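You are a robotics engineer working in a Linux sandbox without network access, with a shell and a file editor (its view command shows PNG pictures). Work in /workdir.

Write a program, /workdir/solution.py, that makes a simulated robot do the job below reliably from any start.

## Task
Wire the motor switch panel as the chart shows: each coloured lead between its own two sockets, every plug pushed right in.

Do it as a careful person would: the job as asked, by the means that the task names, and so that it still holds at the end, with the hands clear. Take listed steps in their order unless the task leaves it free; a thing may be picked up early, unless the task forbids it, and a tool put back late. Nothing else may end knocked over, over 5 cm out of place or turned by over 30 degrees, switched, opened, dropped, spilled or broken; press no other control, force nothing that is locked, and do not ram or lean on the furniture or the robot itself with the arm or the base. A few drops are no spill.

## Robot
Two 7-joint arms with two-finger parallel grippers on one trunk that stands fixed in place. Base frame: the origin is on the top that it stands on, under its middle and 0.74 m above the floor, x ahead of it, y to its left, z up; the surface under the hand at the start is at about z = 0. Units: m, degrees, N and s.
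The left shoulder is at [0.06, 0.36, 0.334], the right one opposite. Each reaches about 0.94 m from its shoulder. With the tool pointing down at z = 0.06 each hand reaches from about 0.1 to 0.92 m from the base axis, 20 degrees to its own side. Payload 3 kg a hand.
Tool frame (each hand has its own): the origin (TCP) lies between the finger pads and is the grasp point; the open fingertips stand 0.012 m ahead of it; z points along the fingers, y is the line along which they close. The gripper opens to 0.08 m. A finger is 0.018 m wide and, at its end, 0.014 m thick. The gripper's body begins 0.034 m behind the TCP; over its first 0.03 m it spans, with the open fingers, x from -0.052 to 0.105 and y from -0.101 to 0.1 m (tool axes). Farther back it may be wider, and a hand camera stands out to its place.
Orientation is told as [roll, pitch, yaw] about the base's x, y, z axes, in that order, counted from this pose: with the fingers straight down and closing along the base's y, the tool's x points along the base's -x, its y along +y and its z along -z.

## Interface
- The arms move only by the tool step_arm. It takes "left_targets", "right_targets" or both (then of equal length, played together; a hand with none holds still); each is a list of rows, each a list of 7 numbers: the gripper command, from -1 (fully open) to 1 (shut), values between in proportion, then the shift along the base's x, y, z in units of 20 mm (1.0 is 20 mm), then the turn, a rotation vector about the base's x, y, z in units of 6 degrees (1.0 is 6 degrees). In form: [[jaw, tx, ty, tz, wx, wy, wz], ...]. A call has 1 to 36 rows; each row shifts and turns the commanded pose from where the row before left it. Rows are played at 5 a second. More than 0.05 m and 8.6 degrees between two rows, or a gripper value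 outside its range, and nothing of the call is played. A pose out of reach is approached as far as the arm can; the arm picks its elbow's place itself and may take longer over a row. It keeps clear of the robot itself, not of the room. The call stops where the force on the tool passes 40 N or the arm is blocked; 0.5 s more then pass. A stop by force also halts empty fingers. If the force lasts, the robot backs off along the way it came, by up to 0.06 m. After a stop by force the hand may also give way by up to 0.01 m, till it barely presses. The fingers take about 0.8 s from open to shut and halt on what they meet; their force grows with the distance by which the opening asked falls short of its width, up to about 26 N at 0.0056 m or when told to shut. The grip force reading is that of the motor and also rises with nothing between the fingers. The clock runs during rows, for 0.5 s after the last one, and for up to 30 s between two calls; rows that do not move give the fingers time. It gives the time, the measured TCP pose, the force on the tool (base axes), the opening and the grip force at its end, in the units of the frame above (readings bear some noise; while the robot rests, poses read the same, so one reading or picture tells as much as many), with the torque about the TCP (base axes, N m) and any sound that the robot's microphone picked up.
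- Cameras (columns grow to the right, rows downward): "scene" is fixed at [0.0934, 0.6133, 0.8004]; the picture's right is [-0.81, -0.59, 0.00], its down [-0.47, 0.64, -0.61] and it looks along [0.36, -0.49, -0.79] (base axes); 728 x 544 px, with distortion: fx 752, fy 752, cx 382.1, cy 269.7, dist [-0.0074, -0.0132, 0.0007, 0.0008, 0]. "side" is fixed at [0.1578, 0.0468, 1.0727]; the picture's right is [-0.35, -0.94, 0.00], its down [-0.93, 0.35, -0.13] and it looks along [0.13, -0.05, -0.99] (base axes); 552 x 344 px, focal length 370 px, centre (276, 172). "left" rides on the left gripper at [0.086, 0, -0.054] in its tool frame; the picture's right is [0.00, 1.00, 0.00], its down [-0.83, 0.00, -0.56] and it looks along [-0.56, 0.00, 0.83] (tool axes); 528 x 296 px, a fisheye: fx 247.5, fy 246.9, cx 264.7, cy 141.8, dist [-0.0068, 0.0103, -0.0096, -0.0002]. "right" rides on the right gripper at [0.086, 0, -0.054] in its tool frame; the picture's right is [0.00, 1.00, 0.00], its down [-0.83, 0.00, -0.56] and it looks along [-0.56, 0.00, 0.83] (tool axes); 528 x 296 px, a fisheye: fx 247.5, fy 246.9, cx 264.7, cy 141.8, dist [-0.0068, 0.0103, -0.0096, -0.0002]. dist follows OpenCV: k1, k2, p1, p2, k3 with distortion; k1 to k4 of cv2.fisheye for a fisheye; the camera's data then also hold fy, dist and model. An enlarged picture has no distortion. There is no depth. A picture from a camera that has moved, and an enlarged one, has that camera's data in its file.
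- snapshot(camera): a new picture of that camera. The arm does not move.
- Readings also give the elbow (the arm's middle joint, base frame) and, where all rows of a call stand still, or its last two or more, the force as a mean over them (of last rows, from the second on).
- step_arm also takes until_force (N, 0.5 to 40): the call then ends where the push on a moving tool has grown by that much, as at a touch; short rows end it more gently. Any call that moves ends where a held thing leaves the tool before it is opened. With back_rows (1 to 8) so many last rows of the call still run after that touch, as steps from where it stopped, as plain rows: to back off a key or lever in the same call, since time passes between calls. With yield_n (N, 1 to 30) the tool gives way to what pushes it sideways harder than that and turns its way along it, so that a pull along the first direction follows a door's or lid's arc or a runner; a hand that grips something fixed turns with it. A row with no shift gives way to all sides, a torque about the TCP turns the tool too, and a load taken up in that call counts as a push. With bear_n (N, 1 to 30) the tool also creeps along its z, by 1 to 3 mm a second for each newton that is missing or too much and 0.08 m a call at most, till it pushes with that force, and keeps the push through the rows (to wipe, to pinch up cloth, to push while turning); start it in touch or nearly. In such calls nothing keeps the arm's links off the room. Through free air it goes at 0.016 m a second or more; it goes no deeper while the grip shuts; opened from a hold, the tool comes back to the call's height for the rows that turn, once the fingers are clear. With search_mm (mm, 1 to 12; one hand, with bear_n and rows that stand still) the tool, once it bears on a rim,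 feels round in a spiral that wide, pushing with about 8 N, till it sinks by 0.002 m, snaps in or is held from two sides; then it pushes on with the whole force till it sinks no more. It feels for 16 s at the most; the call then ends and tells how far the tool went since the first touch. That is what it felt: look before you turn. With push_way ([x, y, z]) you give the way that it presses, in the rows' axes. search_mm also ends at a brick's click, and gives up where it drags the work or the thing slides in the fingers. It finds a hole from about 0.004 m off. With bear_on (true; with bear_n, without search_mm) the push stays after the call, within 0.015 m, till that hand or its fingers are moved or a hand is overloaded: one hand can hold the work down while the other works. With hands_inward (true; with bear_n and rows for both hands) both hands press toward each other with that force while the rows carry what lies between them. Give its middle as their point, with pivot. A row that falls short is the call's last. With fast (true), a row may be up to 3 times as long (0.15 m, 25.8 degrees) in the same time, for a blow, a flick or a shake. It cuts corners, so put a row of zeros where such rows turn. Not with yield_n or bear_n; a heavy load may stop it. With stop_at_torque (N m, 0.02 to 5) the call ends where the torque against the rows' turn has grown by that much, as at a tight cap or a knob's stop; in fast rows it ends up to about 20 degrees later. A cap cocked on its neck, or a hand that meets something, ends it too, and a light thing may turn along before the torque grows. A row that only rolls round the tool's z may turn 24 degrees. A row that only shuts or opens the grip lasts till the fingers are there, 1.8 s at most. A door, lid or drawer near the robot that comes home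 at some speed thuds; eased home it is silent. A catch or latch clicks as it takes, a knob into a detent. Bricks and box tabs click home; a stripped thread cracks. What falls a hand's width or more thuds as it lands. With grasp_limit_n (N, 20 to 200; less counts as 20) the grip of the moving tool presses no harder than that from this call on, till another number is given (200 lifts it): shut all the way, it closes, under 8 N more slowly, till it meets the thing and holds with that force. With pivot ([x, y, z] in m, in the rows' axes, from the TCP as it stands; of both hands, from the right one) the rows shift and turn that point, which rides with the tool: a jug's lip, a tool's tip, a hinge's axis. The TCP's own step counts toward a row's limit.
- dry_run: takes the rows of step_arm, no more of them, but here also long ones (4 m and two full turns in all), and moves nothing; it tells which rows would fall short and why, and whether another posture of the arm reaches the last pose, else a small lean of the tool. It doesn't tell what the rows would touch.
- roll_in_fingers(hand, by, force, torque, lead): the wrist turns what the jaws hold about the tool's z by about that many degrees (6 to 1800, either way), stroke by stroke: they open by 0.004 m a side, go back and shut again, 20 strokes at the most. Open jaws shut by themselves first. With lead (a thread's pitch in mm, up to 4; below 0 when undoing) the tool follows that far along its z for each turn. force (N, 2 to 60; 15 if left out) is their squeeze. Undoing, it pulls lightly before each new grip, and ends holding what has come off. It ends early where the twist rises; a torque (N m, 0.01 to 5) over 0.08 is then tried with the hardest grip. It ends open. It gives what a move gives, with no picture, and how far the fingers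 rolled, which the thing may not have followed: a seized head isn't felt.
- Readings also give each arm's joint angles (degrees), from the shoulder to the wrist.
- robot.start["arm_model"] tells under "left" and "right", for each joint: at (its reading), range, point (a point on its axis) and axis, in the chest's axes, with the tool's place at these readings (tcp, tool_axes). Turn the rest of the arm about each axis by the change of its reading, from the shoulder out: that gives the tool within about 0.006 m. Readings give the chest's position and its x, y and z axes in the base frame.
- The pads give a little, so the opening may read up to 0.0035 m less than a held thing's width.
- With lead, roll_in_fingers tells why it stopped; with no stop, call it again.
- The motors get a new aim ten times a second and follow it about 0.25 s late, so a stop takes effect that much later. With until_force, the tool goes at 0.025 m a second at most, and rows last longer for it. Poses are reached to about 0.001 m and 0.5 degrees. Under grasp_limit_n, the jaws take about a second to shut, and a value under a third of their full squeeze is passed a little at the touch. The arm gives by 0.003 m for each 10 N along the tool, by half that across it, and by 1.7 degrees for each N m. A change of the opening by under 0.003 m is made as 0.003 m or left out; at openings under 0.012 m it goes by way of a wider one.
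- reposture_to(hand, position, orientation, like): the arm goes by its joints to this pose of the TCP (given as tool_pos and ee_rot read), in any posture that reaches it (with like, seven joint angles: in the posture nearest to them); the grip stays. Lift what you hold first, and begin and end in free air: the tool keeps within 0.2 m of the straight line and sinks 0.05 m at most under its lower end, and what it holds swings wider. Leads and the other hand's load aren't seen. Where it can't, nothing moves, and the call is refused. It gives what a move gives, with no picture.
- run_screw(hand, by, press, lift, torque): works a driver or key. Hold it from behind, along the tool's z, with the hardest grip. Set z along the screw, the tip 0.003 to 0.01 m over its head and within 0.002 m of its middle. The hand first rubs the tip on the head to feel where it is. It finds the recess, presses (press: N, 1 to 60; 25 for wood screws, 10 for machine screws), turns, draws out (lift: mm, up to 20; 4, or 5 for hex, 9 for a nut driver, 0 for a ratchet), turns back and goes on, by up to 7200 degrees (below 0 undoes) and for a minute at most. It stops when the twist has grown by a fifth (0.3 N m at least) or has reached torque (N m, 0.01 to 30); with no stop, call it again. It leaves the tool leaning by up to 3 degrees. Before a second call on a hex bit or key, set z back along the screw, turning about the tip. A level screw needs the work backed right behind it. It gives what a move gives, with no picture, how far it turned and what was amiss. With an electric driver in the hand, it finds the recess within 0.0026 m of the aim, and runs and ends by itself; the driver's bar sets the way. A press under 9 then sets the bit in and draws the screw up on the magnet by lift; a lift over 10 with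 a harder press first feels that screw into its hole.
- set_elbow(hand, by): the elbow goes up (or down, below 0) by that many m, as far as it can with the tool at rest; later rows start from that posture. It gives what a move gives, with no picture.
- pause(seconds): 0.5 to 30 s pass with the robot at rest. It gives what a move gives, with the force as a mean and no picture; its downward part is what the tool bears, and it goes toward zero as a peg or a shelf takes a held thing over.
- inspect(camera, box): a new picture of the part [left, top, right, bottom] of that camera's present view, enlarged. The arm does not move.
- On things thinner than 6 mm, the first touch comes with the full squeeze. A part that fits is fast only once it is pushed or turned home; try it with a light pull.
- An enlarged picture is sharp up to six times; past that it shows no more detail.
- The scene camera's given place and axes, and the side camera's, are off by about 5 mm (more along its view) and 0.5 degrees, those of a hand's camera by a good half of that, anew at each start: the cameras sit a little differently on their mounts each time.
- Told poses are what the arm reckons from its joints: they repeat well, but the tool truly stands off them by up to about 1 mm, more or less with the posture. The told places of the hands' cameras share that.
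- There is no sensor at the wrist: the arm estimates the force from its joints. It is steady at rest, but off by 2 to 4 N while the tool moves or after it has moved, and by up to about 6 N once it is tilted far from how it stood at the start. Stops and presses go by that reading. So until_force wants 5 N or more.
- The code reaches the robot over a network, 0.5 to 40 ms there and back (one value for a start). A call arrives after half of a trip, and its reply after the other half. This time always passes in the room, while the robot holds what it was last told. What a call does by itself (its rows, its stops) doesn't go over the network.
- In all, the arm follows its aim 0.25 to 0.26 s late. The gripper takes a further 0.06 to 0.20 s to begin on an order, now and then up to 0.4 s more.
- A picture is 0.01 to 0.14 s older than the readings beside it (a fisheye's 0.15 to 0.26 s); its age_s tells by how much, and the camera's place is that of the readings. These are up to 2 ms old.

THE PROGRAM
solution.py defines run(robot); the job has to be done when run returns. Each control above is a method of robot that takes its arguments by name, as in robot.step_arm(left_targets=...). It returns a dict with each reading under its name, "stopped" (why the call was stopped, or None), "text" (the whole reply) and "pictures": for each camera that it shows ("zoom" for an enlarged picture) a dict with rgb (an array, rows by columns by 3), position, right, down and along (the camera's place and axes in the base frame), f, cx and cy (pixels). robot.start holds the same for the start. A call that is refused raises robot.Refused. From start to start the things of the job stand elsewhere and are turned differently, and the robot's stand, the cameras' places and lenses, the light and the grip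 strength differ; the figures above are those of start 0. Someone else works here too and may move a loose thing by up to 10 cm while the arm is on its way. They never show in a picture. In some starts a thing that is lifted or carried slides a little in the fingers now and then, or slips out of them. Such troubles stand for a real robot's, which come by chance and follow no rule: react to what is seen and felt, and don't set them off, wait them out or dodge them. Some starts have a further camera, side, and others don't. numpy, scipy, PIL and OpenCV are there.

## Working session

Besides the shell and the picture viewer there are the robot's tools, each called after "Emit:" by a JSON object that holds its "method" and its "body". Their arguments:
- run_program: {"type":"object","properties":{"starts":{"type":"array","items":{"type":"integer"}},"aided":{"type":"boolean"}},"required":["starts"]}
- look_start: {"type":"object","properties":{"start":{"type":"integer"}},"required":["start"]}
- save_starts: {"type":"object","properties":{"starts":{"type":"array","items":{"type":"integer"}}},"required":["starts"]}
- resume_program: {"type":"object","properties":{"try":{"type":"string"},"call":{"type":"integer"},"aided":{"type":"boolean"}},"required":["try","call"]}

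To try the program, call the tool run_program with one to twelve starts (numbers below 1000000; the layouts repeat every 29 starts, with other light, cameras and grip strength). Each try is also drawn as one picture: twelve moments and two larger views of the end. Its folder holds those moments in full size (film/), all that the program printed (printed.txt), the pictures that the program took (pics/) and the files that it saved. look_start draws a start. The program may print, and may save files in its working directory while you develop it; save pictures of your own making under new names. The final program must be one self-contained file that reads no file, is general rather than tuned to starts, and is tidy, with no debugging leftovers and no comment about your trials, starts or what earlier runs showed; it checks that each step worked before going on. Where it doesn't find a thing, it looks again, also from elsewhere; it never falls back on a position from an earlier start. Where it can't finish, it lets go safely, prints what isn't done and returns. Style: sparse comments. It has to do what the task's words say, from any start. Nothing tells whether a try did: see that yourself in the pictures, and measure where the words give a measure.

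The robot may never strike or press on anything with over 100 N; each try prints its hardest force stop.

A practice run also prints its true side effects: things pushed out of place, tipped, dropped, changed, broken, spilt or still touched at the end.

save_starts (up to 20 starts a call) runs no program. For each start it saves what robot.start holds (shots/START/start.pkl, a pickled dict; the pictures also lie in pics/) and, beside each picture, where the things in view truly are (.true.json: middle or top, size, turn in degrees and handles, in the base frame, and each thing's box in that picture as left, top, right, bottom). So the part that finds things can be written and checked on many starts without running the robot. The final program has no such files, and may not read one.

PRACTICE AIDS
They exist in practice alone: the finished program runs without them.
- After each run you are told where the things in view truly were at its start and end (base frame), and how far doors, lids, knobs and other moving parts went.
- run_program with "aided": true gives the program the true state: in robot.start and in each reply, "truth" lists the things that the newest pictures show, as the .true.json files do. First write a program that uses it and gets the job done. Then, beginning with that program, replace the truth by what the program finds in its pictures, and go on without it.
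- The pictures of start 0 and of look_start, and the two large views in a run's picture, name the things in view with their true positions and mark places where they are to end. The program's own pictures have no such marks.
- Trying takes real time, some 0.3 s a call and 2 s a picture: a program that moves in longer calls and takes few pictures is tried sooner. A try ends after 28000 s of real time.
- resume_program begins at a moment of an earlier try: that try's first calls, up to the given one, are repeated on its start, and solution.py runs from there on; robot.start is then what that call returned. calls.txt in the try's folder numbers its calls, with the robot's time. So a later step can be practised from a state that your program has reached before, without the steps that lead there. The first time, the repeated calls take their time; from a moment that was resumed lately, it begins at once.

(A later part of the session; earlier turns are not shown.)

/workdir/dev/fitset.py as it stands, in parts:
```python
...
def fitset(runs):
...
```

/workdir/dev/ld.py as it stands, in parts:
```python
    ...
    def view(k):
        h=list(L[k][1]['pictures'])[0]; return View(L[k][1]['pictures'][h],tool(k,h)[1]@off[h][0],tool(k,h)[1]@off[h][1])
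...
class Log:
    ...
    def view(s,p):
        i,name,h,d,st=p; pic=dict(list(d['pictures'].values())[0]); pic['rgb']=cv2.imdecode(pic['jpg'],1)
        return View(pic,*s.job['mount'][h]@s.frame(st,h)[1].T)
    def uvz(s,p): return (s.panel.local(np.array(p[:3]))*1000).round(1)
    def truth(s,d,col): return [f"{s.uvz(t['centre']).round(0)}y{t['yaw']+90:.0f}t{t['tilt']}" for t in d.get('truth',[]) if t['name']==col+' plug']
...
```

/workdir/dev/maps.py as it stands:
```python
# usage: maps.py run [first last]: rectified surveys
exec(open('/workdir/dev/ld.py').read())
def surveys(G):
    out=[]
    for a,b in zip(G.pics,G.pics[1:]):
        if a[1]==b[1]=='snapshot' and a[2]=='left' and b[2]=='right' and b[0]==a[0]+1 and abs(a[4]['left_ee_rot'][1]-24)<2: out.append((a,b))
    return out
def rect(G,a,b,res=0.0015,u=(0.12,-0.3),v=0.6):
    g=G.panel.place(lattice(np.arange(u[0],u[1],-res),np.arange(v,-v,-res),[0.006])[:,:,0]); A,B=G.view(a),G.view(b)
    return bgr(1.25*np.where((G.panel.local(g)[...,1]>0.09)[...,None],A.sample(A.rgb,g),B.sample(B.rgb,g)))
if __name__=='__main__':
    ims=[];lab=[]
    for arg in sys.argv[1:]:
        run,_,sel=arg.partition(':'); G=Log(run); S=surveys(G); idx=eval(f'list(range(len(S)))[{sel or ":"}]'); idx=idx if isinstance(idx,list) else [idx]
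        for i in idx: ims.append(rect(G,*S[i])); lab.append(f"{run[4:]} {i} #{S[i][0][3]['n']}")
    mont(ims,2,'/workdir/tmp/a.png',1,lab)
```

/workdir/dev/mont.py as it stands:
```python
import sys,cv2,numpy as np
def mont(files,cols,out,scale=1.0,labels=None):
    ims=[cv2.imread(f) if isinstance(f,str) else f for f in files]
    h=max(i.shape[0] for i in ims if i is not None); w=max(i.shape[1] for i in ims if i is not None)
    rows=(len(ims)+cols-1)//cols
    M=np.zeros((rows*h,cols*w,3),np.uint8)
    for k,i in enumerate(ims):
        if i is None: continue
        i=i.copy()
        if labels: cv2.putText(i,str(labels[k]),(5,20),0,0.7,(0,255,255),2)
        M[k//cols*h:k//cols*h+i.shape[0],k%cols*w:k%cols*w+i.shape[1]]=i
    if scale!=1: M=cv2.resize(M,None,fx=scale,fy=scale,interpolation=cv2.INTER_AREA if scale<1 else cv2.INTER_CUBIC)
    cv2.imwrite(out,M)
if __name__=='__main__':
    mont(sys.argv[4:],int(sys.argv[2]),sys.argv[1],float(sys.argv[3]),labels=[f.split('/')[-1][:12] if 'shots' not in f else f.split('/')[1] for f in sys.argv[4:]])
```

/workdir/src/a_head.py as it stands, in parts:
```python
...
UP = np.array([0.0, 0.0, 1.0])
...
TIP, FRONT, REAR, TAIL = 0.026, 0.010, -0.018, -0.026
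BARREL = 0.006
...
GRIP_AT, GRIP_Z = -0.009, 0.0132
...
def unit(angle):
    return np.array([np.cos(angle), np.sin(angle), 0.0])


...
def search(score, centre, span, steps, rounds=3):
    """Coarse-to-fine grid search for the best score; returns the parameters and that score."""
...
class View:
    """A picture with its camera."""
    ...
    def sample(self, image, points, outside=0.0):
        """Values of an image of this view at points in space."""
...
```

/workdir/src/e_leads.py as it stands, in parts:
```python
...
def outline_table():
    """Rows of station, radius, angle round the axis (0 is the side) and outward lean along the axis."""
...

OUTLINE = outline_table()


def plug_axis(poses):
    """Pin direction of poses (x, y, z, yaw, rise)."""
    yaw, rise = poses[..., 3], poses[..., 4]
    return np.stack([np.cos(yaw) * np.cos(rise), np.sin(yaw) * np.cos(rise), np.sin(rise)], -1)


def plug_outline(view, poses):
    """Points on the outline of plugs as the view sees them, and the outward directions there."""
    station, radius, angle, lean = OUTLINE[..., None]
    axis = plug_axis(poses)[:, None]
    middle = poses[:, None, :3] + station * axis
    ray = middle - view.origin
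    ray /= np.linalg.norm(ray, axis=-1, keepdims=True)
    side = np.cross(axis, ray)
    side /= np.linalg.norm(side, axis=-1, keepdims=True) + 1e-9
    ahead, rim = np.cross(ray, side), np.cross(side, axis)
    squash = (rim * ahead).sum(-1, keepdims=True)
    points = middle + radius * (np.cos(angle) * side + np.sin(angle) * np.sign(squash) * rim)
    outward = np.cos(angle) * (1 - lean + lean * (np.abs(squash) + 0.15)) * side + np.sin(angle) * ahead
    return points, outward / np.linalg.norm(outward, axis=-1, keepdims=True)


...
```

```bash
cd /workdir; cat > tmp/t.py <<'E'
exec(open('/workdir/dev/ld.py').read())
S=pickle.load(open('/workdir/tmp/fitset.pkl','rb'))
for s in S:
    V=View.__new__(View); V.__dict__=s['V']; V.rgb=V.rgb.astype(np.float32); s['V']=V
exec(open('/workdir/tmp/fit2.py').read())
E=[];rng=np.random.default_rng(0); t0=time.time()
for s in S:
    pl,q=fit_held_plug(s['V'],s['ex']); tp=s['true']; tip=lambda p:p[:3]+TIP*plug_axis(p)
    pert=[]
    if len(sys.argv)>1:
      for dd in ([0.007,0,0,0,0],[-0.007,0,0,0,0],[0,0,0,0,0.25],[0,0,0,0,-0.25]):
        p2,_=fit_held_plug(s['V'],s['ex']+dd); pert.append(np.degrees(p2[4]-pl[4]))
    flag=len(pert) and np.abs(pert).max()>2.5
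    if tp is not None:
        e=(tip(pl)-tip(tp))*1000; er=np.degrees(pl[4]-tp[4]); E.append([*e,er,s['pitch']]); flag=flag or abs(er)>1.8 or abs(e[2])>1.6 or abs(e[0])>3
    if flag or tp is None: print(s['run'][9:],s['n'],s['colour'][:3],f"p{s['pitch']:.0f} q {q:.2f} rise {np.degrees(pl[4]):.1f} d",((pl-s['ex'])[:3]*1000).round(1),'' if tp is None else f"err {e.round(1)} rise err {er:.1f}",np.round(pert))
E=np.array(E)
for m in (E[:,4]>-5,E[:,4]<=-5): print(m.sum(),'median',np.median(E[m,:4],0),'mad',np.median(np.abs(E[m,:4]-np.median(E[m,:4],0)),0)*1.48)
print((time.time()-t0)/len(S))
E
cat > tmp/fit2.py <<'E'
def arc(station, radius, first, last, count):
    return np.array([(station, radius, a, 1) for a in np.radians(np.linspace(first, last, count))]).T

FRONT_RIM = arc(FRONT, BARREL, 30, 150, 12)
SHOULDER_RIM = arc(REAR + 0.00135, BARREL - 0.001, 55, 125, 8)
REST = OUTLINE[:, (OUTLINE[0] < 0.009)]
def plug_outline(view, poses, table=OUTLINE):
    station, radius, angle, lean = table[..., None]
    axis = plug_axis(poses)[:, None]
    middle = poses[:, None, :3] + station * axis
    ray = middle - view.origin
    ray /= np.linalg.norm(ray, axis=-1, keepdims=True)
    side = np.cross(axis, ray)
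    side /= np.linalg.norm(side, axis=-1, keepdims=True) + 1e-9
    ahead, rim = np.cross(ray, side), np.cross(side, axis)
    squash = (rim * ahead).sum(-1, keepdims=True)
    points = middle + radius * (np.cos(angle) * side + np.sin(angle) * np.sign(squash) * rim)
    outward = np.cos(angle) * (1 - lean + lean * (np.abs(squash) + 0.15)) * side + np.sin(angle) * ahead
    return points, outward / np.linalg.norm(outward, axis=-1, keepdims=True)

def fit_held_plug(view, expected):
    basis = np.zeros((4, 5))
    basis[:3, :3], basis[3, 4] = [unit(expected[3]), unit(expected[3] + np.pi / 2), UP], 1
    weight = np.where((REST[3] == 0) & (REST[0] > -0.012), 0.3, 1.0)

    def scorer(margin):
        image = np.log(cv2.GaussianBlur(view.rgb, (0, 0), 0.6 * margin * view.focal[0] / 0.1) + 12)

        def across(poses, table, offsets):
            points, outward = plug_outline(view, poses, table)
            return [view.sample(image, points + offset * outward) for offset in offsets]

        def score(changes):
            poses = expected + changes @ basis
            sides = np.linalg.norm(np.subtract(*across(poses, REST, (-margin, margin))), axis=-1)
            front = np.subtract(*across(poses, FRONT_RIM, (-margin, margin))).reshape(len(poses), 2, -1, 3)
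            front = np.linalg.norm(front.mean(2), axis=-1).min(1)
            inner, gleam, outer = across(poses, SHOULDER_RIM, (-0.0007, 0, 0.0007))
            gleam = (gleam - 0.35 * inner - 0.65 * outer).mean((1, 2))
            doubt = np.log1p((changes / [0.004, 0.001, 0.001, 0.07]) ** 2) @ [0.02, 0.01, 0.03, 0.02]
            return (0.4 * np.tanh(sides / 0.35) @ weight / weight.sum() + 0.3 * np.tanh(front / 0.3)
                    + 0.3 * np.tanh(gleam / 0.25) - doubt)
        return score

    change, _ = search(scorer(0.0005), np.zeros(4), [0.012, 0.0008, 0.005, 0.4], [17, 3, 21, 27], rounds=1)
    change, score = search(scorer(0.0003), change, [0.002, 0.0007, 0.001, 0.05], [9, 7, 9, 9], rounds=2)
    return expected + change @ basis, score
E
python3 tmp/t.py
```

```text
0 126 whi p-0 q 0.62 rise 0.2 d [-1.7  0.1 -2.2]  []
0 144 whi p-8 q 0.51 rise 16.3 d [7.2 0.3 0.6]  []
0 213 bla p-14 q 0.83 rise 8.5 d [-12.    0.2  -0.3] err [ 3.6  0.6 -1.7] rise err 0.5 []
0 255 bla p-18 q 0.71 rise -0.7 d [1.  0.5 0.1] err [-4.8  0.9 -0.1] rise err -0.7 []
0 338 gre p-18 q 0.72 rise 8.2 d [1.  0.4 0.2] err [0.3 1.2 2.6] rise err 5.2 []
7 143 whi p-0 q 0.69 rise -1.3 d [-0.8  0.6 -0.5]  []
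7 161 whi p-14 q 0.54 rise 2.7 d [4.5 0.2 0.3]  []
7 181 bla p-7 q 0.84 rise 1.1 d [-1.  -0.3 -1. ] err [-1.1  0.7 -0.3] rise err -1.9 []
7 218 bla p-14 q 0.82 rise 6.4 d [-2.7 -0.9 -0.3] err [ 2.   0.6 -2.1] rise err -0.6 []
7 252 bla p-14 q 0.58 rise 7.9 d [4. 1. 3.] err [ 22.4   1.1 -16.7] rise err -37.1 []
7 372 gre p-14 q 0.63 rise 8.0 d [0.7 0.5 2.9] err [0.1 0.7 6.4] rise err 9.0 []
1 157 whi p0 q 0.56 rise 0.5 d [-1.   0.3  0.1]  []
1 177 whi p0 q 0.56 rise -0.6 d [-1.2  0.7 -0.3]  []
1 195 whi p-14 q 0.52 rise 15.9 d [2.  0.  0.3]  []
1 279 bla p-14 q 0.74 rise 0.2 d [ 0.7  0.8 -0.5] err [-3.5  1.7 -0.8] rise err -0.8 []
1 306 gre p-15 q 0.67 rise -20.4 d [ 0.5 -0.1 -6.2] err [ -2.1   0.8 -14.9] rise err -19.4 []
1 342 gre p-14 q 0.69 rise -20.3 d [-13.2  -0.7  -0.2] err [-16.8   0.9  -8.8] rise err -18.3 []
1 369 gre p-14 q 0.66 rise -20.4 d [-7.   0.1 -1.3] err [-9.2  0.9 -8.7] rise err -13.4 []
1 411 gre p-14 q 0.61 rise 10.5 d [0.7 0.3 2.3] err [-0.9  1.1  7.6] rise err 11.5 []
1 421 gre p-14 q 0.70 rise 4.9 d [-5.5 -0.3  0.2] err [ 0.9  0.6 -1.7] rise err -0.1 []
24 147 whi p-0 q 0.70 rise -1.2 d [ 0.2  0.4 -0.3]  []
24 165 whi p-14 q 0.55 rise -20.0 d [ 1.8  0.2 -5.6]  []
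24 172 whi p-14 q 0.72 rise -20.7 d [-2.5 -0.7 -0.2]  []
24 197 whi p0 q 0.67 rise 0.7 d [ 1.5 -0.2 -0.3]  []
24 230 whi p-0 q 0.63 rise 0.6 d [ 3.  -0.2 -0.3]  []
24 250 whi p0 q 0.64 rise 0.8 d [ 3.  -0.1 -0.2]  []
24 268 whi p-14 q 0.60 rise -20.4 d [-14.5   0.2  -0.6]  []
24 373 gre p-14 q 0.81 rise 0.8 d [1.3 0.2 0.2] err [-0.1 -0.7 -1.7] rise err -0.2 []
24 568 gre p-15 q 0.73 rise -16.6 d [ 3.5 -0.2 -0.2] err [ 0.1 -1.1 -3.6] rise err -3.6 []
4 164 whi p0 q 0.58 rise -0.4 d [-0.3  0.4  0.2]  []
4 182 whi p-14 q 0.75 rise -1.8 d [ 1.5  0.5 -0.3]  []
28 median [-0.24  0.49 -0.2  -0.25] mad [0.57 0.68 0.52 0.38]
45 median [-0.59  0.6  -0.83 -0.2 ] mad [1.78 0.73 0.91 0.65]
0.4676289022638557
```

```bash
cd /workdir; python3 - <<'E'
s=open('tmp/fit2.py').read()
s=s.replace("doubt = np.log1p((changes / [0.004, 0.001, 0.001, 0.07]) ** 2) @ [0.02, 0.01, 0.03, 0.02]","doubt = np.log1p((changes / [0.004, 0.001, 0.001, 0.07]) ** 2) @ [0.02, 0.01, 0.04, 0.01] + 1.5 * changes[:, 3] ** 2")
s=s.replace("0.3 * np.tanh(front / 0.3)","0.3 * front / (front + 0.1)")
open('tmp/fit2.py','w').write(s)
E
python3 tmp/t.py 1
```

```text
0 68 blu p-14 q 0.81 rise -0.7 d [-2.   0.2 -0.3] err [-2.4  0.8 -0.6] rise err -0.7 [ 0. -0. 10. -0.]
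0 126 whi p-0 q 0.63 rise -0.6 d [-3.3  0.1 -1.1]  [ 0. -0.  1. -1.]
0 144 whi p-8 q 0.55 rise -1.8 d [-2.8  0.6  0.1]  [  0.  -0.  18. -13.]
0 183 red p-14 q 0.83 rise -0.3 d [ 1.5  0.3 -0.3] err [ 0.3  1.2 -0.8] rise err -0.3 [ 0. -0. 14. -0.]
0 213 bla p-14 q 0.62 rise -19.9 d [ 2.5  0.1 -0.1] err [ 16.8   0.5 -14.1] rise err -27.9 [ 1. 28. 28.  0.]
0 238 bla p-14 q 0.84 rise 0.3 d [-0.5  0.5 -0.2] err [-0.3  1.  -0.3] rise err 0.3 [-0.  0. 11. -1.]
0 255 bla p-18 q 0.72 rise -0.5 d [ 1.7  0.5 -0.1] err [-4.2  0.9 -0.2] rise err -0.5 [7. 0. 8. 0.]
0 277 gre p-14 q 0.75 rise -3.0 d [-0.2  0.4  0.1] err [0.7 0.3 0.1] rise err -0.0 [ 0. -0. 10. -0.]
0 320 gre p-14 q 0.72 rise 0.2 d [-1.   0.4 -0.8] err [-2.2  1.3 -0.6] rise err 0.2 [ 0. -1. 12. -8.]
0 338 gre p-18 q 0.69 rise 1.9 d [-1.3  0.3 -1. ] err [-1.8  1.1 -1.4] rise err -1.1 [  7.   6.   7. -10.]
7 122 yel p-14 q 0.74 rise -0.6 d [ 1.5  0.2 -0.6] err [-0.1  1.  -1.4] rise err -0.6 [ 0. -0.  8. -0.]
7 143 whi p-0 q 0.71 rise -1.5 d [-1.3  0.6 -0.3]  [ 0.  0.  0. -0.]
7 161 whi p-14 q 0.58 rise 2.6 d [4.7 0.2 0.3]  [  0.   0.  11. -14.]
7 181 bla p-7 q 0.80 rise 1.1 d [-1.  -0.3 -1. ] err [-1.1  0.7 -0.3] rise err -1.9 [ 0. -0.  1. -0.]
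7 208 bla p-15 q 0.75 rise -0.9 d [-0.2  0.3 -0.7] err [-0.8  1.2 -1.1] rise err -0.9 [ 0. -1. 13.  0.]
7 218 bla p-14 q 0.65 rise 6.2 d [-3.  -0.9 -0.3] err [ 1.7  0.6 -2.1] rise err -0.8 [  0.  -1.   0. -30.]
7 243 bla p-15 q 0.78 rise -0.2 d [ 0.   0.3 -0.8] err [-0.7  0.5 -1.2] rise err -0.2 [ 0. -0.  8. -0.]
7 252 bla p-14 q 0.51 rise -15.1 d [ 5.   0.8 -0.1] err [ 22.7   0.9 -30.1] rise err -60.1 [ 0.  7. 15. -3.]
7 276 bla p-14 q 0.77 rise -0.3 d [ 1.3  0.3 -1.2] err [-0.   0.1 -0.9] rise err -0.3 [ 0. -0. 11. -0.]
7 296 red p0 q 0.88 rise -2.2 d [ 1.3  0.4 -0.3] err [ 0.7  1.  -1.2] rise err -0.2 [ 0.  0.  5. -1.]
7 323 red p-0 q 0.80 rise -0.9 d [ 0.2  0.4 -0.3] err [-2.6  0.4  0.5] rise err -0.9 [ 0.  0.  7. -0.]
7 372 gre p-14 q 0.71 rise -1.8 d [ 0.5  0.4 -0.1] err [ 0.2  0.6 -1. ] rise err -0.8 [ 0. -0. 10. -0.]
7 393 gre p-14 q 0.71 rise -1.4 d [ 0.5 -0.2 -0.5] err [-2.2  0.4 -1. ] rise err -1.4 [10.  0. 11. -0.]
7 401 gre p-15 q 0.69 rise -0.2 d [-1.3 -0.5  0.2] err [-0.6  0.3  0.1] rise err -0.2 [  0.   0.   9. -15.]
1 157 whi p0 q 0.62 rise 0.5 d [-1.   0.3  0.1]  [-0. -1.  0. -4.]
1 177 whi p0 q 0.62 rise -0.6 d [-1.2  0.7 -0.3]  [-0.  0.  8. -0.]
1 195 whi p-14 q 0.57 rise 3.0 d [8.7 0.3 0.1]  [ -0.  -5.  13. -18.]
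1 279 bla p-14 q 0.73 rise 0.5 d [ 1.5  0.3 -0.6] err [-2.7  1.2 -0.8] rise err -0.5 [ 7. -0.  7.  0.]
1 299 gre p-14 q 0.71 rise 0.4 d [ 2.2  0.  -0.3] err [ 0.9  0.4 -0.2] rise err 0.4 [ 0.  0. 11. -9.]
1 306 gre p-15 q 0.61 rise -20.4 d [ 0.5 -0.1 -6.2] err [ -2.1   0.8 -14.9] rise err -19.4 [ 0.  0. 19. -0.]
1 335 gre p-14 q 0.70 rise -3.5 d [ 1.   0.2 -0.4] err [ 0.4  0.7 -1. ] rise err 0.5 [ 0. -0.  9. -7.]
1 342 gre p-14 q 0.66 rise -20.3 d [-13.2  -0.7  -0.2] err [-16.8   0.9  -8.8] rise err -18.3 [11.  0. 18. -0.]
1 369 gre p-14 q 0.69 rise -6.7 d [ 1.7  0.2 -0.1] err [ 0.9  1.  -1.4] rise err 0.3 [  0.  -0.  11. -14.]
1 393 gre p-15 q 0.74 rise -0.2 d [-2.7  0.1 -0.1] err [-2.6  1.3  0.1] rise err -0.2 [ 0. -0. 10. -7.]
1 411 gre p-14 q 0.66 rise -0.7 d [-1.2  0.2 -0.4] err [-2.3  0.9 -0.2] rise err 0.3 [ 3. -0. 11. -7.]
1 421 gre p-14 q 0.61 rise -2.1 d [-8.5 -0.2 -0.8] err [-2.1  0.7 -5.8] rise err -7.1 [  6.   0.   7. -19.]
1 444 gre p-14 q 0.65 rise -3.6 d [-1.   0.4 -0.2] err [-2.   1.1 -0.8] rise err -0.6 [10. -0. 10. -5.]
24 147 whi p-0 q 0.70 rise -1.2 d [-0.   0.4 -0.1]  [ 0. -0.  0. -0.]
24 165 whi p-14 q 0.62 rise -1.7 d [0.8 0.2 0.4]  [  0.   0.  13. -17.]
24 172 whi p-14 q 0.71 rise -20.7 d [-2.3 -0.7 -0.3]  [0. 0. 2. 0.]
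24 197 whi p0 q 0.69 rise 0.7 d [ 1.2 -0.2 -0.1]  [ 0. -0.  0. -2.]
24 230 whi p-0 q 0.66 rise 0.5 d [ 2.8 -0.2 -0.2]  [ -0.   0.   0. -17.]
24 250 whi p0 q 0.65 rise 0.6 d [ 2.8 -0.1 -0.1]  [ 0.  0.  0. -0.]
24 268 whi p-14 q 0.66 rise -1.4 d [0.5 0.6 0.3]  [  0.   0.  12. -14.]
24 353 bla p-14 q 0.75 rise 0.3 d [ 2.3  0.4 -0.1] err [-0.7 -0.5 -0.4] rise err -0.7 [ 5.  0. 15. -0.]
24 373 gre p-14 q 0.79 rise 0.8 d [1.3 0.2 0.2] err [-0.1 -0.7 -1.7] rise err -0.2 [  0.   0.   0. -14.]
24 394 gre p-14 q 0.77 rise 0.7 d [ 0.  -0.2  0.2] err [-2.2 -1.1 -1.1] rise err -0.3 [ 0.  0.  8. -0.]
24 415 gre p-14 q 0.75 rise 1.0 d [1.2 0.  0.1] err [-0.6 -0.6 -1.1] rise err 0.0 [  0.  -0.   0. -17.]
24 435 gre p-14 q 0.79 rise 1.1 d [ 0.3  0.1 -0.2] err [-1.6 -1.  -1. ] rise err 0.1 [ 0. -0. 13. -0.]
24 457 gre p-14 q 0.76 rise 0.2 d [ 0.2  0.3 -0.1] err [-0.8 -0.4 -1. ] rise err 0.2 [ 0. -0.  9. -0.]
24 484 gre p-14 q 0.74 rise -0.2 d [-0.5  0.  -0.2] err [-1.3 -0.4 -0.2] rise err -0.2 [ 0. -0.  9. -1.]
24 549 gre p-14 q 0.77 rise 2.7 d [ 0.   0.2 -0.1] err [-1.8 -0.4  0.1] rise err 0.7 [ 0. -0.  5. -0.]
24 568 gre p-15 q 0.63 rise -15.5 d [ 4.  -0.1  0. ] err [ 0.7 -1.  -2.9] rise err -2.5 [ 3. -0. 26. -1.]
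4 144 yel p-14 q 0.79 rise -7.1 d [2.  0.3 0.2] err [ 1.8  1.1 -0.7] rise err -0.1 [ 0.  0. 12. -0.]
4 164 whi p0 q 0.63 rise -0.4 d [-0.3  0.3  0.2]  [ 0.  0.  0. -9.]
4 182 whi p-14 q 0.72 rise -2.0 d [ 1.   0.5 -0.2]  [  0.   0.  11. -21.]
4 220 bla p-18 q 0.73 rise 0.2 d [ 1.2  0.6 -0.8] err [ 0.6 -0.  -0. ] rise err 0.2 [ 7. -0.  7. -0.]
4 247 red p0 q 0.89 rise -1.1 d [-0.2  0.4 -0.1] err [-0.6  0.4  0.4] rise err -0.1 [ 0. -0.  9. -1.]
28 median [-0.36  0.49 -0.11 -0.24] mad [0.54 0.68 0.55 0.46]
45 median [-0.63  0.61 -0.85 -0.28] mad [1.78 0.71 0.78 0.76]
2.4198234643829
```

```bash
cd /workdir; python3 - <<'E'
s=open('tmp/fit2.py').read()
e=open('src/e_leads.py').read()
e=e.replace('''OUTLINE = outline_table()
''','''def arc(station, radius, first, last, count):
    return np.array([(station, radius, a, 1) for a in np.radians(np.linspace(first, last, count))]).T


OUTLINE = outline_table()
FLANKS = OUTLINE[:, OUTLINE[0] < FRONT - 0.001]
FRONT_RIM = arc(FRONT, BARREL, 30, 150, 12)
REAR_GLEAM = arc(REAR + 0.00135, BARREL - 0.001, 55, 125, 8)
''')
e=e.replace("def plug_outline(view, poses):","def plug_outline(view, poses, table=OUTLINE):").replace("station, radius, angle, lean = OUTLINE[..., None]","station, radius, angle, lean = table[..., None]")
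i=e.index("def fit_held_plug")
e=e[:i]+'''def fit_held_plug(view, expected):
    """Pose of the plug between the pads, from an enlarged picture, and how well its outline shows."""
    basis = np.zeros((4, 5))
    basis[:, :3] = [unit(expected[3]), unit(expected[3] + np.pi / 2), UP, -0.5 * GRIP_AT * UP]
    basis[3, 4] = 1
    weight = np.where((FLANKS[3] == 0) & (FLANKS[0] > -0.012), 0.3, 1.0)

    def scorer(margin):
        image = np.log(cv2.GaussianBlur(view.rgb, (0, 0), 0.6 * margin * view.focal[0] / 0.1) + 12)

        def across(poses, table, offsets):
            points, outward = plug_outline(view, poses, table)
            return [view.sample(image, points + offset * outward) for offset in offsets]

        def score(changes):
            poses = expected + changes @ basis
            flanks = np.linalg.norm(np.subtract(*across(poses, FLANKS, (-margin, margin))), axis=-1)
            front = np.subtract(*across(poses, FRONT_RIM, (-margin, margin))).reshape(len(poses), 2, -1, 3)
            front = np.linalg.norm(front.mean(2), axis=-1).min(1)
            inner, ridge, outer = across(poses, REAR_GLEAM, (-0.0007, 0, 0.0007))
            gleam = (ridge - 0.35 * inner - 0.65 * outer).mean((1, 2))
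            doubt = np.log1p((changes / [0.004, 0.001, 0.001, 0.07]) ** 2) @ [0.02, 0.01, 0.04, 0.01]
            return (0.4 * np.tanh(flanks / 0.35) @ weight / weight.sum() + 0.3 * front / (front + 0.1)
                    + 0.3 * np.tanh(gleam / 0.25) - doubt - 1.5 * changes[:, 3] ** 2)
        return score

    change, _ = search(scorer(0.0005), np.zeros(4), [0.012, 0.0008, 0.005, 0.35], [17, 3, 21, 23], rounds=1)
    change, score = search(scorer(0.0003), change, [0.002, 0.0007, 0.001, 0.05], [9, 7, 9, 9], rounds=2)
    return expected + change @ basis, score
'''
open('src/e_leads.py','w').write(e)
E
echo "" > tmp/fit2.py; python3 tmp/t.py | cut -c1-130; cp tmp/t.py dev/t_fit2.py
python3 dev/maps.py 015_start1:8 015_start24:5 015_start24:9 015_start24:10 015_start4:6 015_start0:15 015_start24:19 015_start24:20
```

```text
0 126 whi p-0 q 0.63 rise -0.4 d [-3.2  0.1 -1.2]  []
0 144 whi p-8 q 0.55 rise -1.8 d [-2.8  0.6  0.1]  []
0 213 bla p-14 q 0.62 rise -19.3 d [ 4.5  0.  -0.5] err [ 18.9   0.4 -14.3] rise err -27.3 []
0 255 bla p-18 q 0.70 rise 6.5 d [6.5 0.4 0.7] err [0.5 0.9 3.7] rise err 6.5 []
0 338 gre p-18 q 0.72 rise 7.5 d [-0.5  0.4  0.5] err [-1.2  1.2  2.7] rise err 4.5 []
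7 143 whi p-0 q 0.71 rise -1.6 d [-1.2  0.6 -0.4]  []
7 161 whi p-14 q 0.59 rise 2.4 d [3.5 0.3 0.6]  []
7 218 bla p-14 q 0.61 rise 4.9 d [-5.5 -0.7  0.5] err [-0.8  0.8 -2. ] rise err -2.1 []
7 252 bla p-14 q 0.53 rise -8.1 d [-3.   0.6 -0.1] err [ 15.4   0.7 -27. ] rise err -53.1 []
1 157 whi p0 q 0.62 rise 0.2 d [-1.   0.3  0. ]  []
1 177 whi p0 q 0.62 rise -0.6 d [-1.2  0.7 -0.3]  []
1 195 whi p-14 q 0.57 rise 2.9 d [8.2 0.4 0.2]  []
1 306 gre p-15 q 0.61 rise -20.4 d [ 0.3 -0.2 -6.1] err [ -2.2   0.8 -14.8] rise err -19.4 []
1 342 gre p-14 q 0.67 rise -20.3 d [-12.8  -0.7  -0.3] err [-16.5   0.9  -9. ] rise err -18.3 []
1 369 gre p-14 q 0.69 rise -6.5 d [ 3.   0.2 -0.5] err [ 2.3  1.  -1.7] rise err 0.5 []
1 411 gre p-14 q 0.63 rise 1.9 d [-0.5  0.3  0.1] err [-1.6  1.1  1.5] rise err 2.9 []
1 421 gre p-14 q 0.58 rise -2.6 d [-10.5  -0.   -0.1] err [-4.1  0.8 -5.3] rise err -7.6 []
24 147 whi p-0 q 0.70 rise -1.2 d [ 0.2  0.4 -0.2]  []
24 165 whi p-14 q 0.61 rise -1.5 d [1.3 0.2 0.3]  []
24 172 whi p-14 q 0.71 rise -20.7 d [-2.  -0.7 -0.4]  []
24 197 whi p0 q 0.69 rise 0.7 d [ 1.3 -0.2 -0.2]  []
24 230 whi p-0 q 0.66 rise 0.4 d [ 2.8 -0.2 -0.1]  []
24 250 whi p0 q 0.66 rise 0.7 d [ 2.8 -0.1 -0. ]  []
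24 268 whi p-14 q 0.66 rise -1.2 d [1.  0.6 0.1]  []
24 373 gre p-14 q 0.80 rise 0.8 d [1.7 0.2 0.1] err [ 0.3 -0.7 -1.8] rise err -0.2 []
24 568 gre p-15 q 0.63 rise -16.2 d [ 8.3 -0.1 -1.4] err [ 5.  -1.  -4.6] rise err -3.2 []
4 164 whi p0 q 0.63 rise -0.4 d [-0.2  0.3  0. ]  []
4 182 whi p-14 q 0.72 rise -1.8 d [ 1.2  0.5 -0.2]  []
28 median [-0.45  0.49 -0.2  -0.28] mad [0.72 0.68 0.63 0.38]
45 median [-0.6   0.66 -0.81 -0.25] mad [1.63 0.65 0.96 0.75]
0.44578030136194124
```

View /workdir/tmp/a.png

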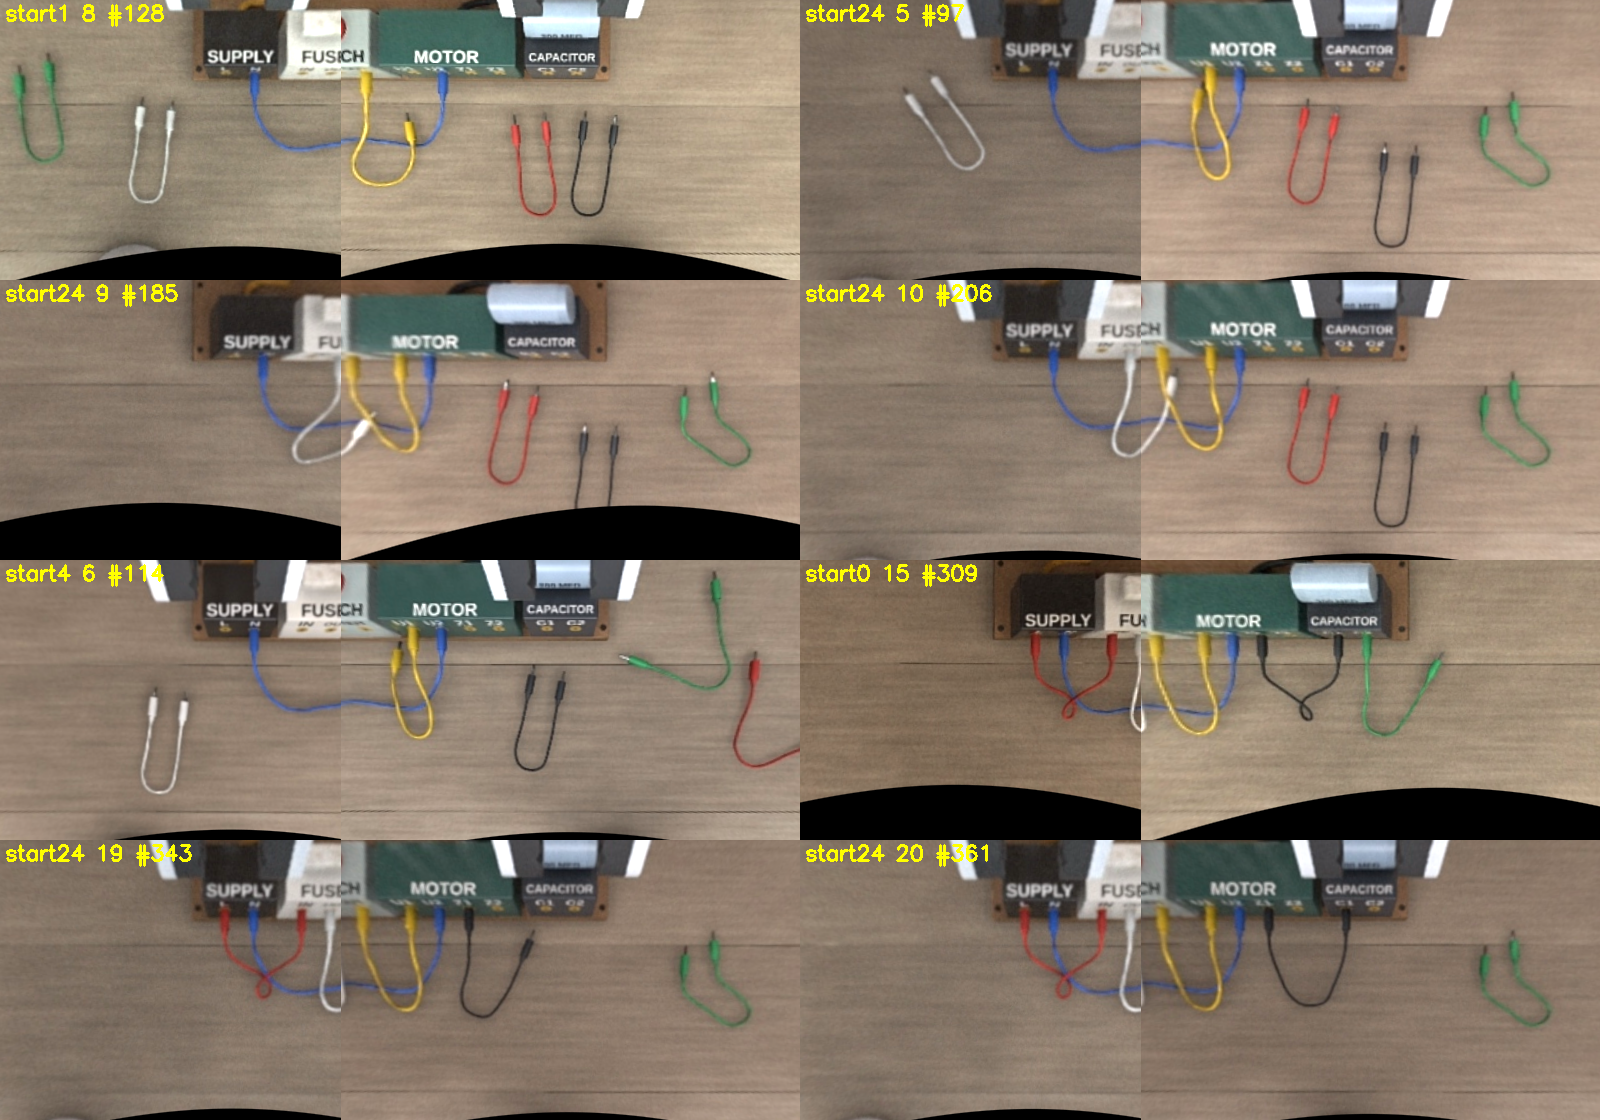

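```bash
cd /workdir; cat dev/x3.py | head -70; cat dev/xs.py; python3 - <<'E'
exec(open('/workdir/dev/ld.py').read())
G=Log('015_start24')
for name,k,d in G.L:
    if name in('note','job'): continue
    if 80<=d['n']<=99: print(d['n'],name,list(d.get('pictures',{}).keys()),G.uvz(d['left_tool_pos']) if 'left_tool_pos' in d else '',G.truth(d,'yellow'))
E
```

```text
def _run(robot):
    import re,time
    j=Job(robot); a=j.arms; j.panel=Panel(0.43,0,0)
    a.move({'left':[np.array([0.45,0.25,0.3,0,0])],'right':[j.aside('right')]})
    S=np.array([0.06,0.36])
    for pitch in (0,-0.25,0.2):
      for z in (0.014,0.06,0.19,0.33):
        out=[]
        for th in (-85,-70,-50,-30,0,25,45):
            d=unit(np.radians(th))[:2]; res=[]
            for rs in (np.arange(0.46,0.17,-0.01),np.arange(0.66,0.95,0.01)):
                path=[np.r_[S+0.55*d,0.3,0,pitch],np.r_[S+rs[0]*d,z,0,pitch]]+[np.r_[S+r*d,z,0,pitch] for r in rs]
                t=robot.dry_run(**a.rows({'left':path},1.0,1.5))['text']; m=re.search(r'fall short: row (\d+)',t)
                res.append('--' if not m else ('xx' if int(m.group(1))<4 else f"{rs[int(m.group(1))-4]*100:.0f}"+('b' if 'body' in t else '')))
            out.append('/'.join(res))
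        print(pitch,z,*out)
    t=time.time()
    for like in ([0,-20,0,145,0,75,0],):
        print(a.state['left_joint angles'],a.state['time_s'])
        a.move({'left':[np.array([0.32,0.3,0.11,0,0]),np.array([0.38,0.59,0.1,0,0]),np.array([0.38,0.59,0.02,0,0]),np.array([0.38,0.59,0.2,0,0]),np.array([0.36,0.25,0.3,0,0.42])]}); print(a.state['left_joint angles'],a.state['time_s'])
        r=robot.reposture_to(hand='left',position=a.state['left_tool_pos'],orientation=a.state['left_ee_rot'],like=like); print(r['left_joint angles'],r['time_s'],r['left_tool_pos'],r['left_ee_rot'],r['stopped'],list(r))
exec(open('/workdir/dev/ld.py').read())
rows=[]
for r in sys.argv[1:]:
    G=Log(r)
    for name,k,d in G.L:
        if name=='note' and k=='x':
            if d['tag'] in('hang','way'):
                print(r[4:],d['tag'],'side',d['side'],'tcp',(d['tcp']*1000).round(),[(((b-[0,d['tcp'][1],0])*[1,d['side'],1]*1000).round(),round(y*d['side']),t) for b,y,t in d['B']])
            else:
                v=SOCKETS[int(d['tag'].split('s')[1])]
                rows.append((d['tag'],r[4:],d['side'],[(((b-[0,v,0])*[1,d['side'],1]*1000).round(),round(y*d['side']),t) for b,y,t in d['B']]))
for x in sorted(rows,key=lambda x:(x[0][:2],x[0][-1])): print(*x)
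80 step_arm [] [-12.8 519.8 105.9] ['[ 19. 561.   6.]y-4t88', '[  4. 522.   6.]y6t90']
81 snapshot ['left']  ['[ 19. 561.   6.]y-4t88', '[  4. 522.   6.]y6t90']
82 step_arm [] [ -3.2 518.8  30.4] ['[ 19. 561.   6.]y-4t88', '[  4. 522.   6.]y6t90']
83 step_arm [] [ -5.2 519.7  13.7] ['[ 19. 561.   6.]y-4t88', '[  4. 522.   6.]y6t90']
84 step_arm [] [ -5.3 519.6  13.7] ['[ 19. 561.   6.]y-4t88', '[  4. 522.   6.]y6t90']
85 step_arm [] [ -5.2 519.7 336. ] ['[-54. 537.  99.]y153t17', '[  4. 520. 329.]y0t90']
86 step_arm [] [  6.5 -26.1 334.7] ['[-58.  30. 107.]y150t19', '[ 17. -26. 327.]y0t90']
87 step_arm [] [-44.3 -46.6  46.9] ['[-39. -12.   8.]y-8t77', '[-34. -46.  39.]y0t90']
88 inspect ['zoom']  ['[-39. -12.   8.]y-8t78', '[-34. -46.  39.]y0t90']
89 step_arm [] [-38.7 -46.6  57.8] ['[-38. -10.   8.]y-7t78', '[-28. -46.  50.]y0t90']
90 step_arm [] [-39.3 -45.7  58.2] ['[-36. -10.   8.]y-6t77', '[-29. -46.  50.]y0t90']
91 step_arm [] [-25.8 -45.5  58. ] ['[-28.  -4.   8.]y-2t77', '[-15. -44.  50.]y1t90']
92 step_arm [] [-19.2 -45.4  58.2] ['[-25.  -2.   8.]y0t79', '[ -9. -44.  50.]y1t90']
93 step_arm [] [-19.3 -45.3  58. ] ['[-25.  -2.   8.]y0t79', '[ -9. -44.  50.]y1t90']
94 step_arm [] [-19.2 -45.2  57.9] ['[-24.  -2.   8.]y0t79', '[ -9. -44.  50.]y1t90']
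95 step_arm [] [-19.3 -45.3  92.9] ['[-24.  -2.   8.]y0t79', '[ -9. -44.  50.]y1t90']
96 step_arm [] [-69.2 248.3 300.4] ['[-24.  -2.   8.]y0t79', '[ -9. -44.  50.]y1t90']
97 snapshot ['left']  ['[-24.  -2.   8.]y0t79', '[ -9. -44.  50.]y1t90']
98 snapshot ['right']  ['[-24.  -2.   8.]y0t79', '[ -9. -44.  50.]y1t90']
99 reposture_to [] [-68.9 248.3 300.3] ['[-24.  -2.   8.]y0t79', '[ -9. -44.  50.]y1t90']
```

```bash
cd /workdir; cat > dev/lay.py <<'E'
# hanging, laid and final place of the far plug for each lay-down, relative to the goal lane (side folded to +)
exec(open('/workdir/dev/ld.py').read())
for run in sys.argv[1:]:
    G=Log(run); cur=None; seq=[]
    def flush():
        if cur is None: return
        h=cur['hand']; v1=G.uvz(cur['goal'])[1]; s=cur['side']
        hi=[i for i,d in enumerate(seq) if d[h+'_tool_pos'][2]>0.32 and d[h+'_gripper_width']<0.015]
        if not hi or hi[-1]+1>=len(seq): return
        def B(d):
            T=[t for t in d.get('truth',[]) if t['name']==cur['colour']+' plug']
            if len(T)<2: return None
            t=max(T,key=lambda t:np.linalg.norm(np.array(t['centre'])-seq[hi[-1]+1][h+'_tool_pos']) if d is not seq[hi[-1]] else -t['centre'][2]); p=G.uvz(t['centre'])
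            return f"({p[0]:4.0f},{(p[1]-v1)*s:4.0f},{p[2]:3.0f} y{((t['yaw']+90+180)%360-180)*s:4.0f} t{t['tilt']:2})"
        print(run[9:],cur['n'],cur['colour'][:3],cur['kind'][:4],cur['socket'],'side',s,'p',cur['grasp'][4],'u',G.uvz(cur['goal'])[0].round(),'hang',B(seq[hi[-1]]),'laid',B(seq[hi[-1]+1]),'end',B(seq[-1]))
    n=0
    for name,k,d in G.L:
        if name=='note' and k in('plan','trouble'):
            flush(); cur=dict(d,n=n) if k=='plan' else None; seq=[]
        elif name=='step_arm': seq.append(d); n=d['n']
    flush()
E
python3 dev/lay.py 015_start0 015_start7 015_start1 015_start24 015_start4 | grep -v whi
```

```text
0 9 yel plug None side 1 p 0.0 u -49.0 hang ( -73,  -8, 98 y 157 t 5) laid ( -58,  54,  6 y   4 t90) end ( -58,  54,  6 y   5 t90)
0 25 gre plug None side -1 p 0.0 u -49.0 hang ( -66,  26, 99 y 151 t 7) laid ( -64,  54,  6 y   6 t90) end ( -63,  54,  6 y   7 t90)
0 76 yel plug 6 side 1 p 0.0 u -45.0 hang ( -36,  68,105 y 145 t20) laid ( -54,  40,  6 y  -6 t89) end ( -48,  64,  6 y  20 t88)
0 153 red plug 0 side 1 p 0.0 u -45.0 hang ( -64,  -6,102 y 153 t 6) laid ( -56,  58,  6 y   8 t90) end ( -42,  73,  6 y  24 t90)
0 191 bla plug 10 side 1 p -0.25 u -47.0 hang ( -89,  18,101 y 157 t 4) laid ( -51,  59,  6 y   6 t90) end ( -43,  77,  6 y  12 t90)
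0 226 bla plug 10 side 1 p -0.25 u -47.0 hang (-103,  44,105 y-171 t 4) laid ( -47, -23,  6 y  17 t90) end ( -25, -40,  6 y   6 t90)
0 264 gre plug 11 side -1 p -0.25 u -47.0 hang ( -63,  28, 98 y 154 t 7) laid ( -61,  62,  6 y  12 t90) end ( -46,  80,  6 y  26 t90)
0 308 gre seat 11 side -1 p -0.25 u -47.0 hang ( -85,  12, 95 y 167 t 4) laid ( -49,  44,  6 y  -5 t90) end ( -27,  64,  6 y   7 t90)
7 9 red plug None side 1 p 0.0 u -49.0 hang ( -71, -11,103 y 156 t 6) laid ( -64,  52,  6 y   7 t90) end ( -64,  51,  6 y   7 t90)
7 25 yel plug None side 1 p 0.0 u -49.0 hang ( -60, -13, 95 y 154 t 9) laid ( -59,  56,  6 y   3 t90) end ( -59,  56,  6 y   3 t90)
7 40 gre plug None side 1 p 0.0 u 71.0 hang (  48, -11, 90 y 177 t 5) laid (  55,  74,  6 y  12 t90) end (  55,  74,  6 y  12 t90)
7 92 yel plug 6 side 1 p 0.0 u -45.0 hang ( -58, -13, 95 y 175 t 6) laid ( -50,  70,  7 y  10 t86) end ( -46,  84,  6 y  24 t88)
7 169 bla plug 8 side -1 p -0.13 u -46.0 hang ( -48,  -5, 96 y 151 t10) laid ( -62,  74,  6 y  16 t90) end ( -54,  98,  6 y  34 t90)
7 284 red plug 0 side 1 p 0.0 u -45.0 hang ( -65,  46,104 y 153 t11) laid ( -54,  49,  6 y   2 t90) end ( -35,  68,  6 y  18 t90)
7 311 red seat 0 side 1 p 0.0 u -45.0 hang ( -90,  14,101 y 169 t 6) laid ( -73,  80,  6 y  23 t90) end ( -65,  95,  6 y  37 t90)
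7 360 gre plug 9 side 1 p -0.25 u -47.0 hang ( -60,  67,104 y 150 t16) laid (-270,  44,  6 y 140 t90) end (-257,  47,  6 y 153 t90)
1 9 yel plug None side 1 p 0.0 u -49.0 hang ( -78,  -4, 96 y 161 t 4) laid ( -55,  17,  6 y -22 t90) end ( -52,  19,  6 y -17 t90)
1 25 gre plug None side 1 p 0.0 u 11.0 hang ( -16, -10,101 y 158 t 5) laid (   0,  44,  6 y   1 t90) end (   2,  43,  6 y   2 t90)
1 92 yel cabl None side 1 p 0.0 u 11.0 hang (  29,  48,132 y  94 t 9) laid (  47,  52,  6 y  -5 t90) end (  50,  52,  6 y  -4 t90)
1 107 yel plug 5 side -1 p 0.0 u -45.0 hang ( -50,  67,104 y 150 t21) laid ( -73,  31,  7 y -11 t85) end ( -73,  31,  7 y -11 t85)
1 204 red plug 0 side 1 p 0.0 u -45.0 hang ( -64,   5,102 y 152 t 4) laid ( -60,  57,  6 y  10 t90) end ( -44,  74,  6 y  25 t90)
1 249 bla plug 8 side -1 p 0.0 u -45.0 hang ( -51,   6, 99 y 152 t 8) laid ( -57,  61,  6 y  12 t90) end ( -44,  75,  6 y  26 t90)
1 287 gre plug 11 side -1 p -0.25 u -47.0 hang ( -56, -28, 95 y 174 t14) laid ( -58,  59,  6 y   3 t87) end ( -44,  71,  6 y  15 t88)
1 322 gre plug 11 side -1 p -0.25 u -47.0 hang ( -86,  47,100 y 170 t 9) laid ( -52,  48,  6 y  -7 t89) end ( -33,  61,  6 y   6 t89)
1 357 gre plug 11 side -1 p -0.25 u -47.0 hang ( -92,  44,105 y 170 t 8) laid (-235,  68,  6 y 115 t88) end (-232,  70,  6 y 129 t89)
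1 377 gre seat 11 side -1 p -0.25 u -47.0 hang ( -90,  30, 96 y 179 t 7) laid ( -52,  49,  6 y  -7 t89) end ( -34,  65,  6 y   7 t89)
24 9 yel plug None side -1 p 0.0 u 11.0 hang ( -37,  54,107 y 150 t14) laid (   4,  38,  6 y  -7 t90) end (   4,  38,  6 y  -6 t90)
24 25 gre plug None side 1 p -0.13 u -50.0 hang ( -63, -12,109 y 171 t25) laid ( -67,  36,  6 y  -9 t90) end ( -63,  43,  6 y  -4 t90)
24 76 yel plug 6 side 1 p 0.0 u -45.0 hang ( -58,  75,107 y 150 t19) laid ( -39,  34,  8 y  -8 t77) end ( -24,  44,  8 y   0 t79)
24 96 yel seat 6 side 1 p 0.0 u -45.0 hang ( -86,  25, 99 y 162 t 3) laid ( -64,  52,  7 y   8 t84) end ( -52,  69,  7 y  21 t86)
24 283 red plug 0 side 1 p 0.0 u -45.0 hang ( -72,  -7,103 y 154 t 5) laid ( -57,  56,  6 y   6 t90) end ( -37,  66,  6 y  23 t90)
24 321 bla plug 8 side -1 p 0.2 u -43.0 hang ( -58,  15, 97 y 148 t 7) laid ( -57,  53,  6 y   7 t90) end ( -38,  70,  6 y  22 t90)
24 360 gre plug 11 side -1 p -0.25 u -47.0 hang ( -44,  25,104 y 132 t23) laid ( -42,  72,  8 y  16 t76) end ( -22,  84,  8 y  28 t76)
24 381 gre seat 11 side -1 p -0.25 u -47.0 hang ( -14,  54,102 y 132 t15) laid ( -48,  88,  8 y  27 t77) end ( -32, 102,  8 y  40 t77)
24 402 gre seat 11 side -1 p -0.25 u -47.0 hang ( -54,  29,101 y 145 t21) laid ( -42,  80,  8 y  20 t77) end ( -24,  92,  8 y  31 t77)
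24 422 gre seat 11 side -1 p -0.25 u -47.0 hang ( -67,  14,102 y 152 t26) laid ( -50,  97,  8 y  31 t77) end ( -36, 110,  8 y  45 t77)
24 444 gre seat 11 side -1 p -0.25 u -47.0 hang ( -69,  30,102 y 152 t21) laid ( -46,  83,  8 y  22 t77) end ( -26,  98,  8 y  36 t77)
24 472 gre seat 11 side -1 p -0.25 u -47.0 hang ( -64,   5,102 y 152 t27) laid ( -52, 100,  8 y  34 t77) end ( -40, 114,  8 y  48 t77)
24 517 gre seat 11 side -1 p -0.25 u -47.0 hang ( -48,  16,100 y 148 t24) laid ( -48,  92,  8 y  28 t77) end ( -33, 108,  8 y  42 t77)
24 536 gre seat 11 side -1 p -0.25 u -47.0 hang ( -65,   3,101 y 156 t27) laid ( -52, 107,  8 y  36 t77) end ( -42, 118,  8 y  50 t77)
4 9 red plug None side -1 p 0.0 u -49.0 hang ( -65,  31,106 y 145 t 7) laid (-146, 114,  6 y  67 t90) end (-145, 114,  6 y  67 t90)
4 25 yel plug None side -1 p 0.0 u -49.0 hang ( -69,  71,108 y 143 t18) laid ( -57,  33,  6 y  -9 t90) end ( -56,  32,  6 y  -8 t90)
4 40 gre plug None side 1 p -0.25 u 69.0 hang (  44,  54,104 y 144 t12) laid ( -31, 120,  6 y  69 t90) end ( -30, 119,  6 y  69 t90)
4 93 yel plug 6 side 1 p 0.0 u -45.0 hang ( -67,  74,107 y 156 t18) laid ( -43,  36,  7 y  -9 t80) end ( -25,  51,  7 y   2 t78)
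4 113 yel seat 6 side 1 p 0.0 u -45.0 hang ( -88,  26, 98 y 169 t 4) laid ( -48,  48,  7 y  -6 t83) end ( -34,  66,  7 y  11 t84)
4 190 bla plug 8 side -1 p 0.0 u -45.0 hang ( -84,  58,108 y 147 t15) laid ( -48,  41,  6 y  -2 t90) end ( -24,  57,  6 y  11 t90)
4 235 red plug 0 side -1 p 0.0 u -45.0 hang ( -61,  73,113 y 140 t19) laid ( -55,  46,  6 y   4 t90) end ( -37,  64,  6 y  18 t90)
```

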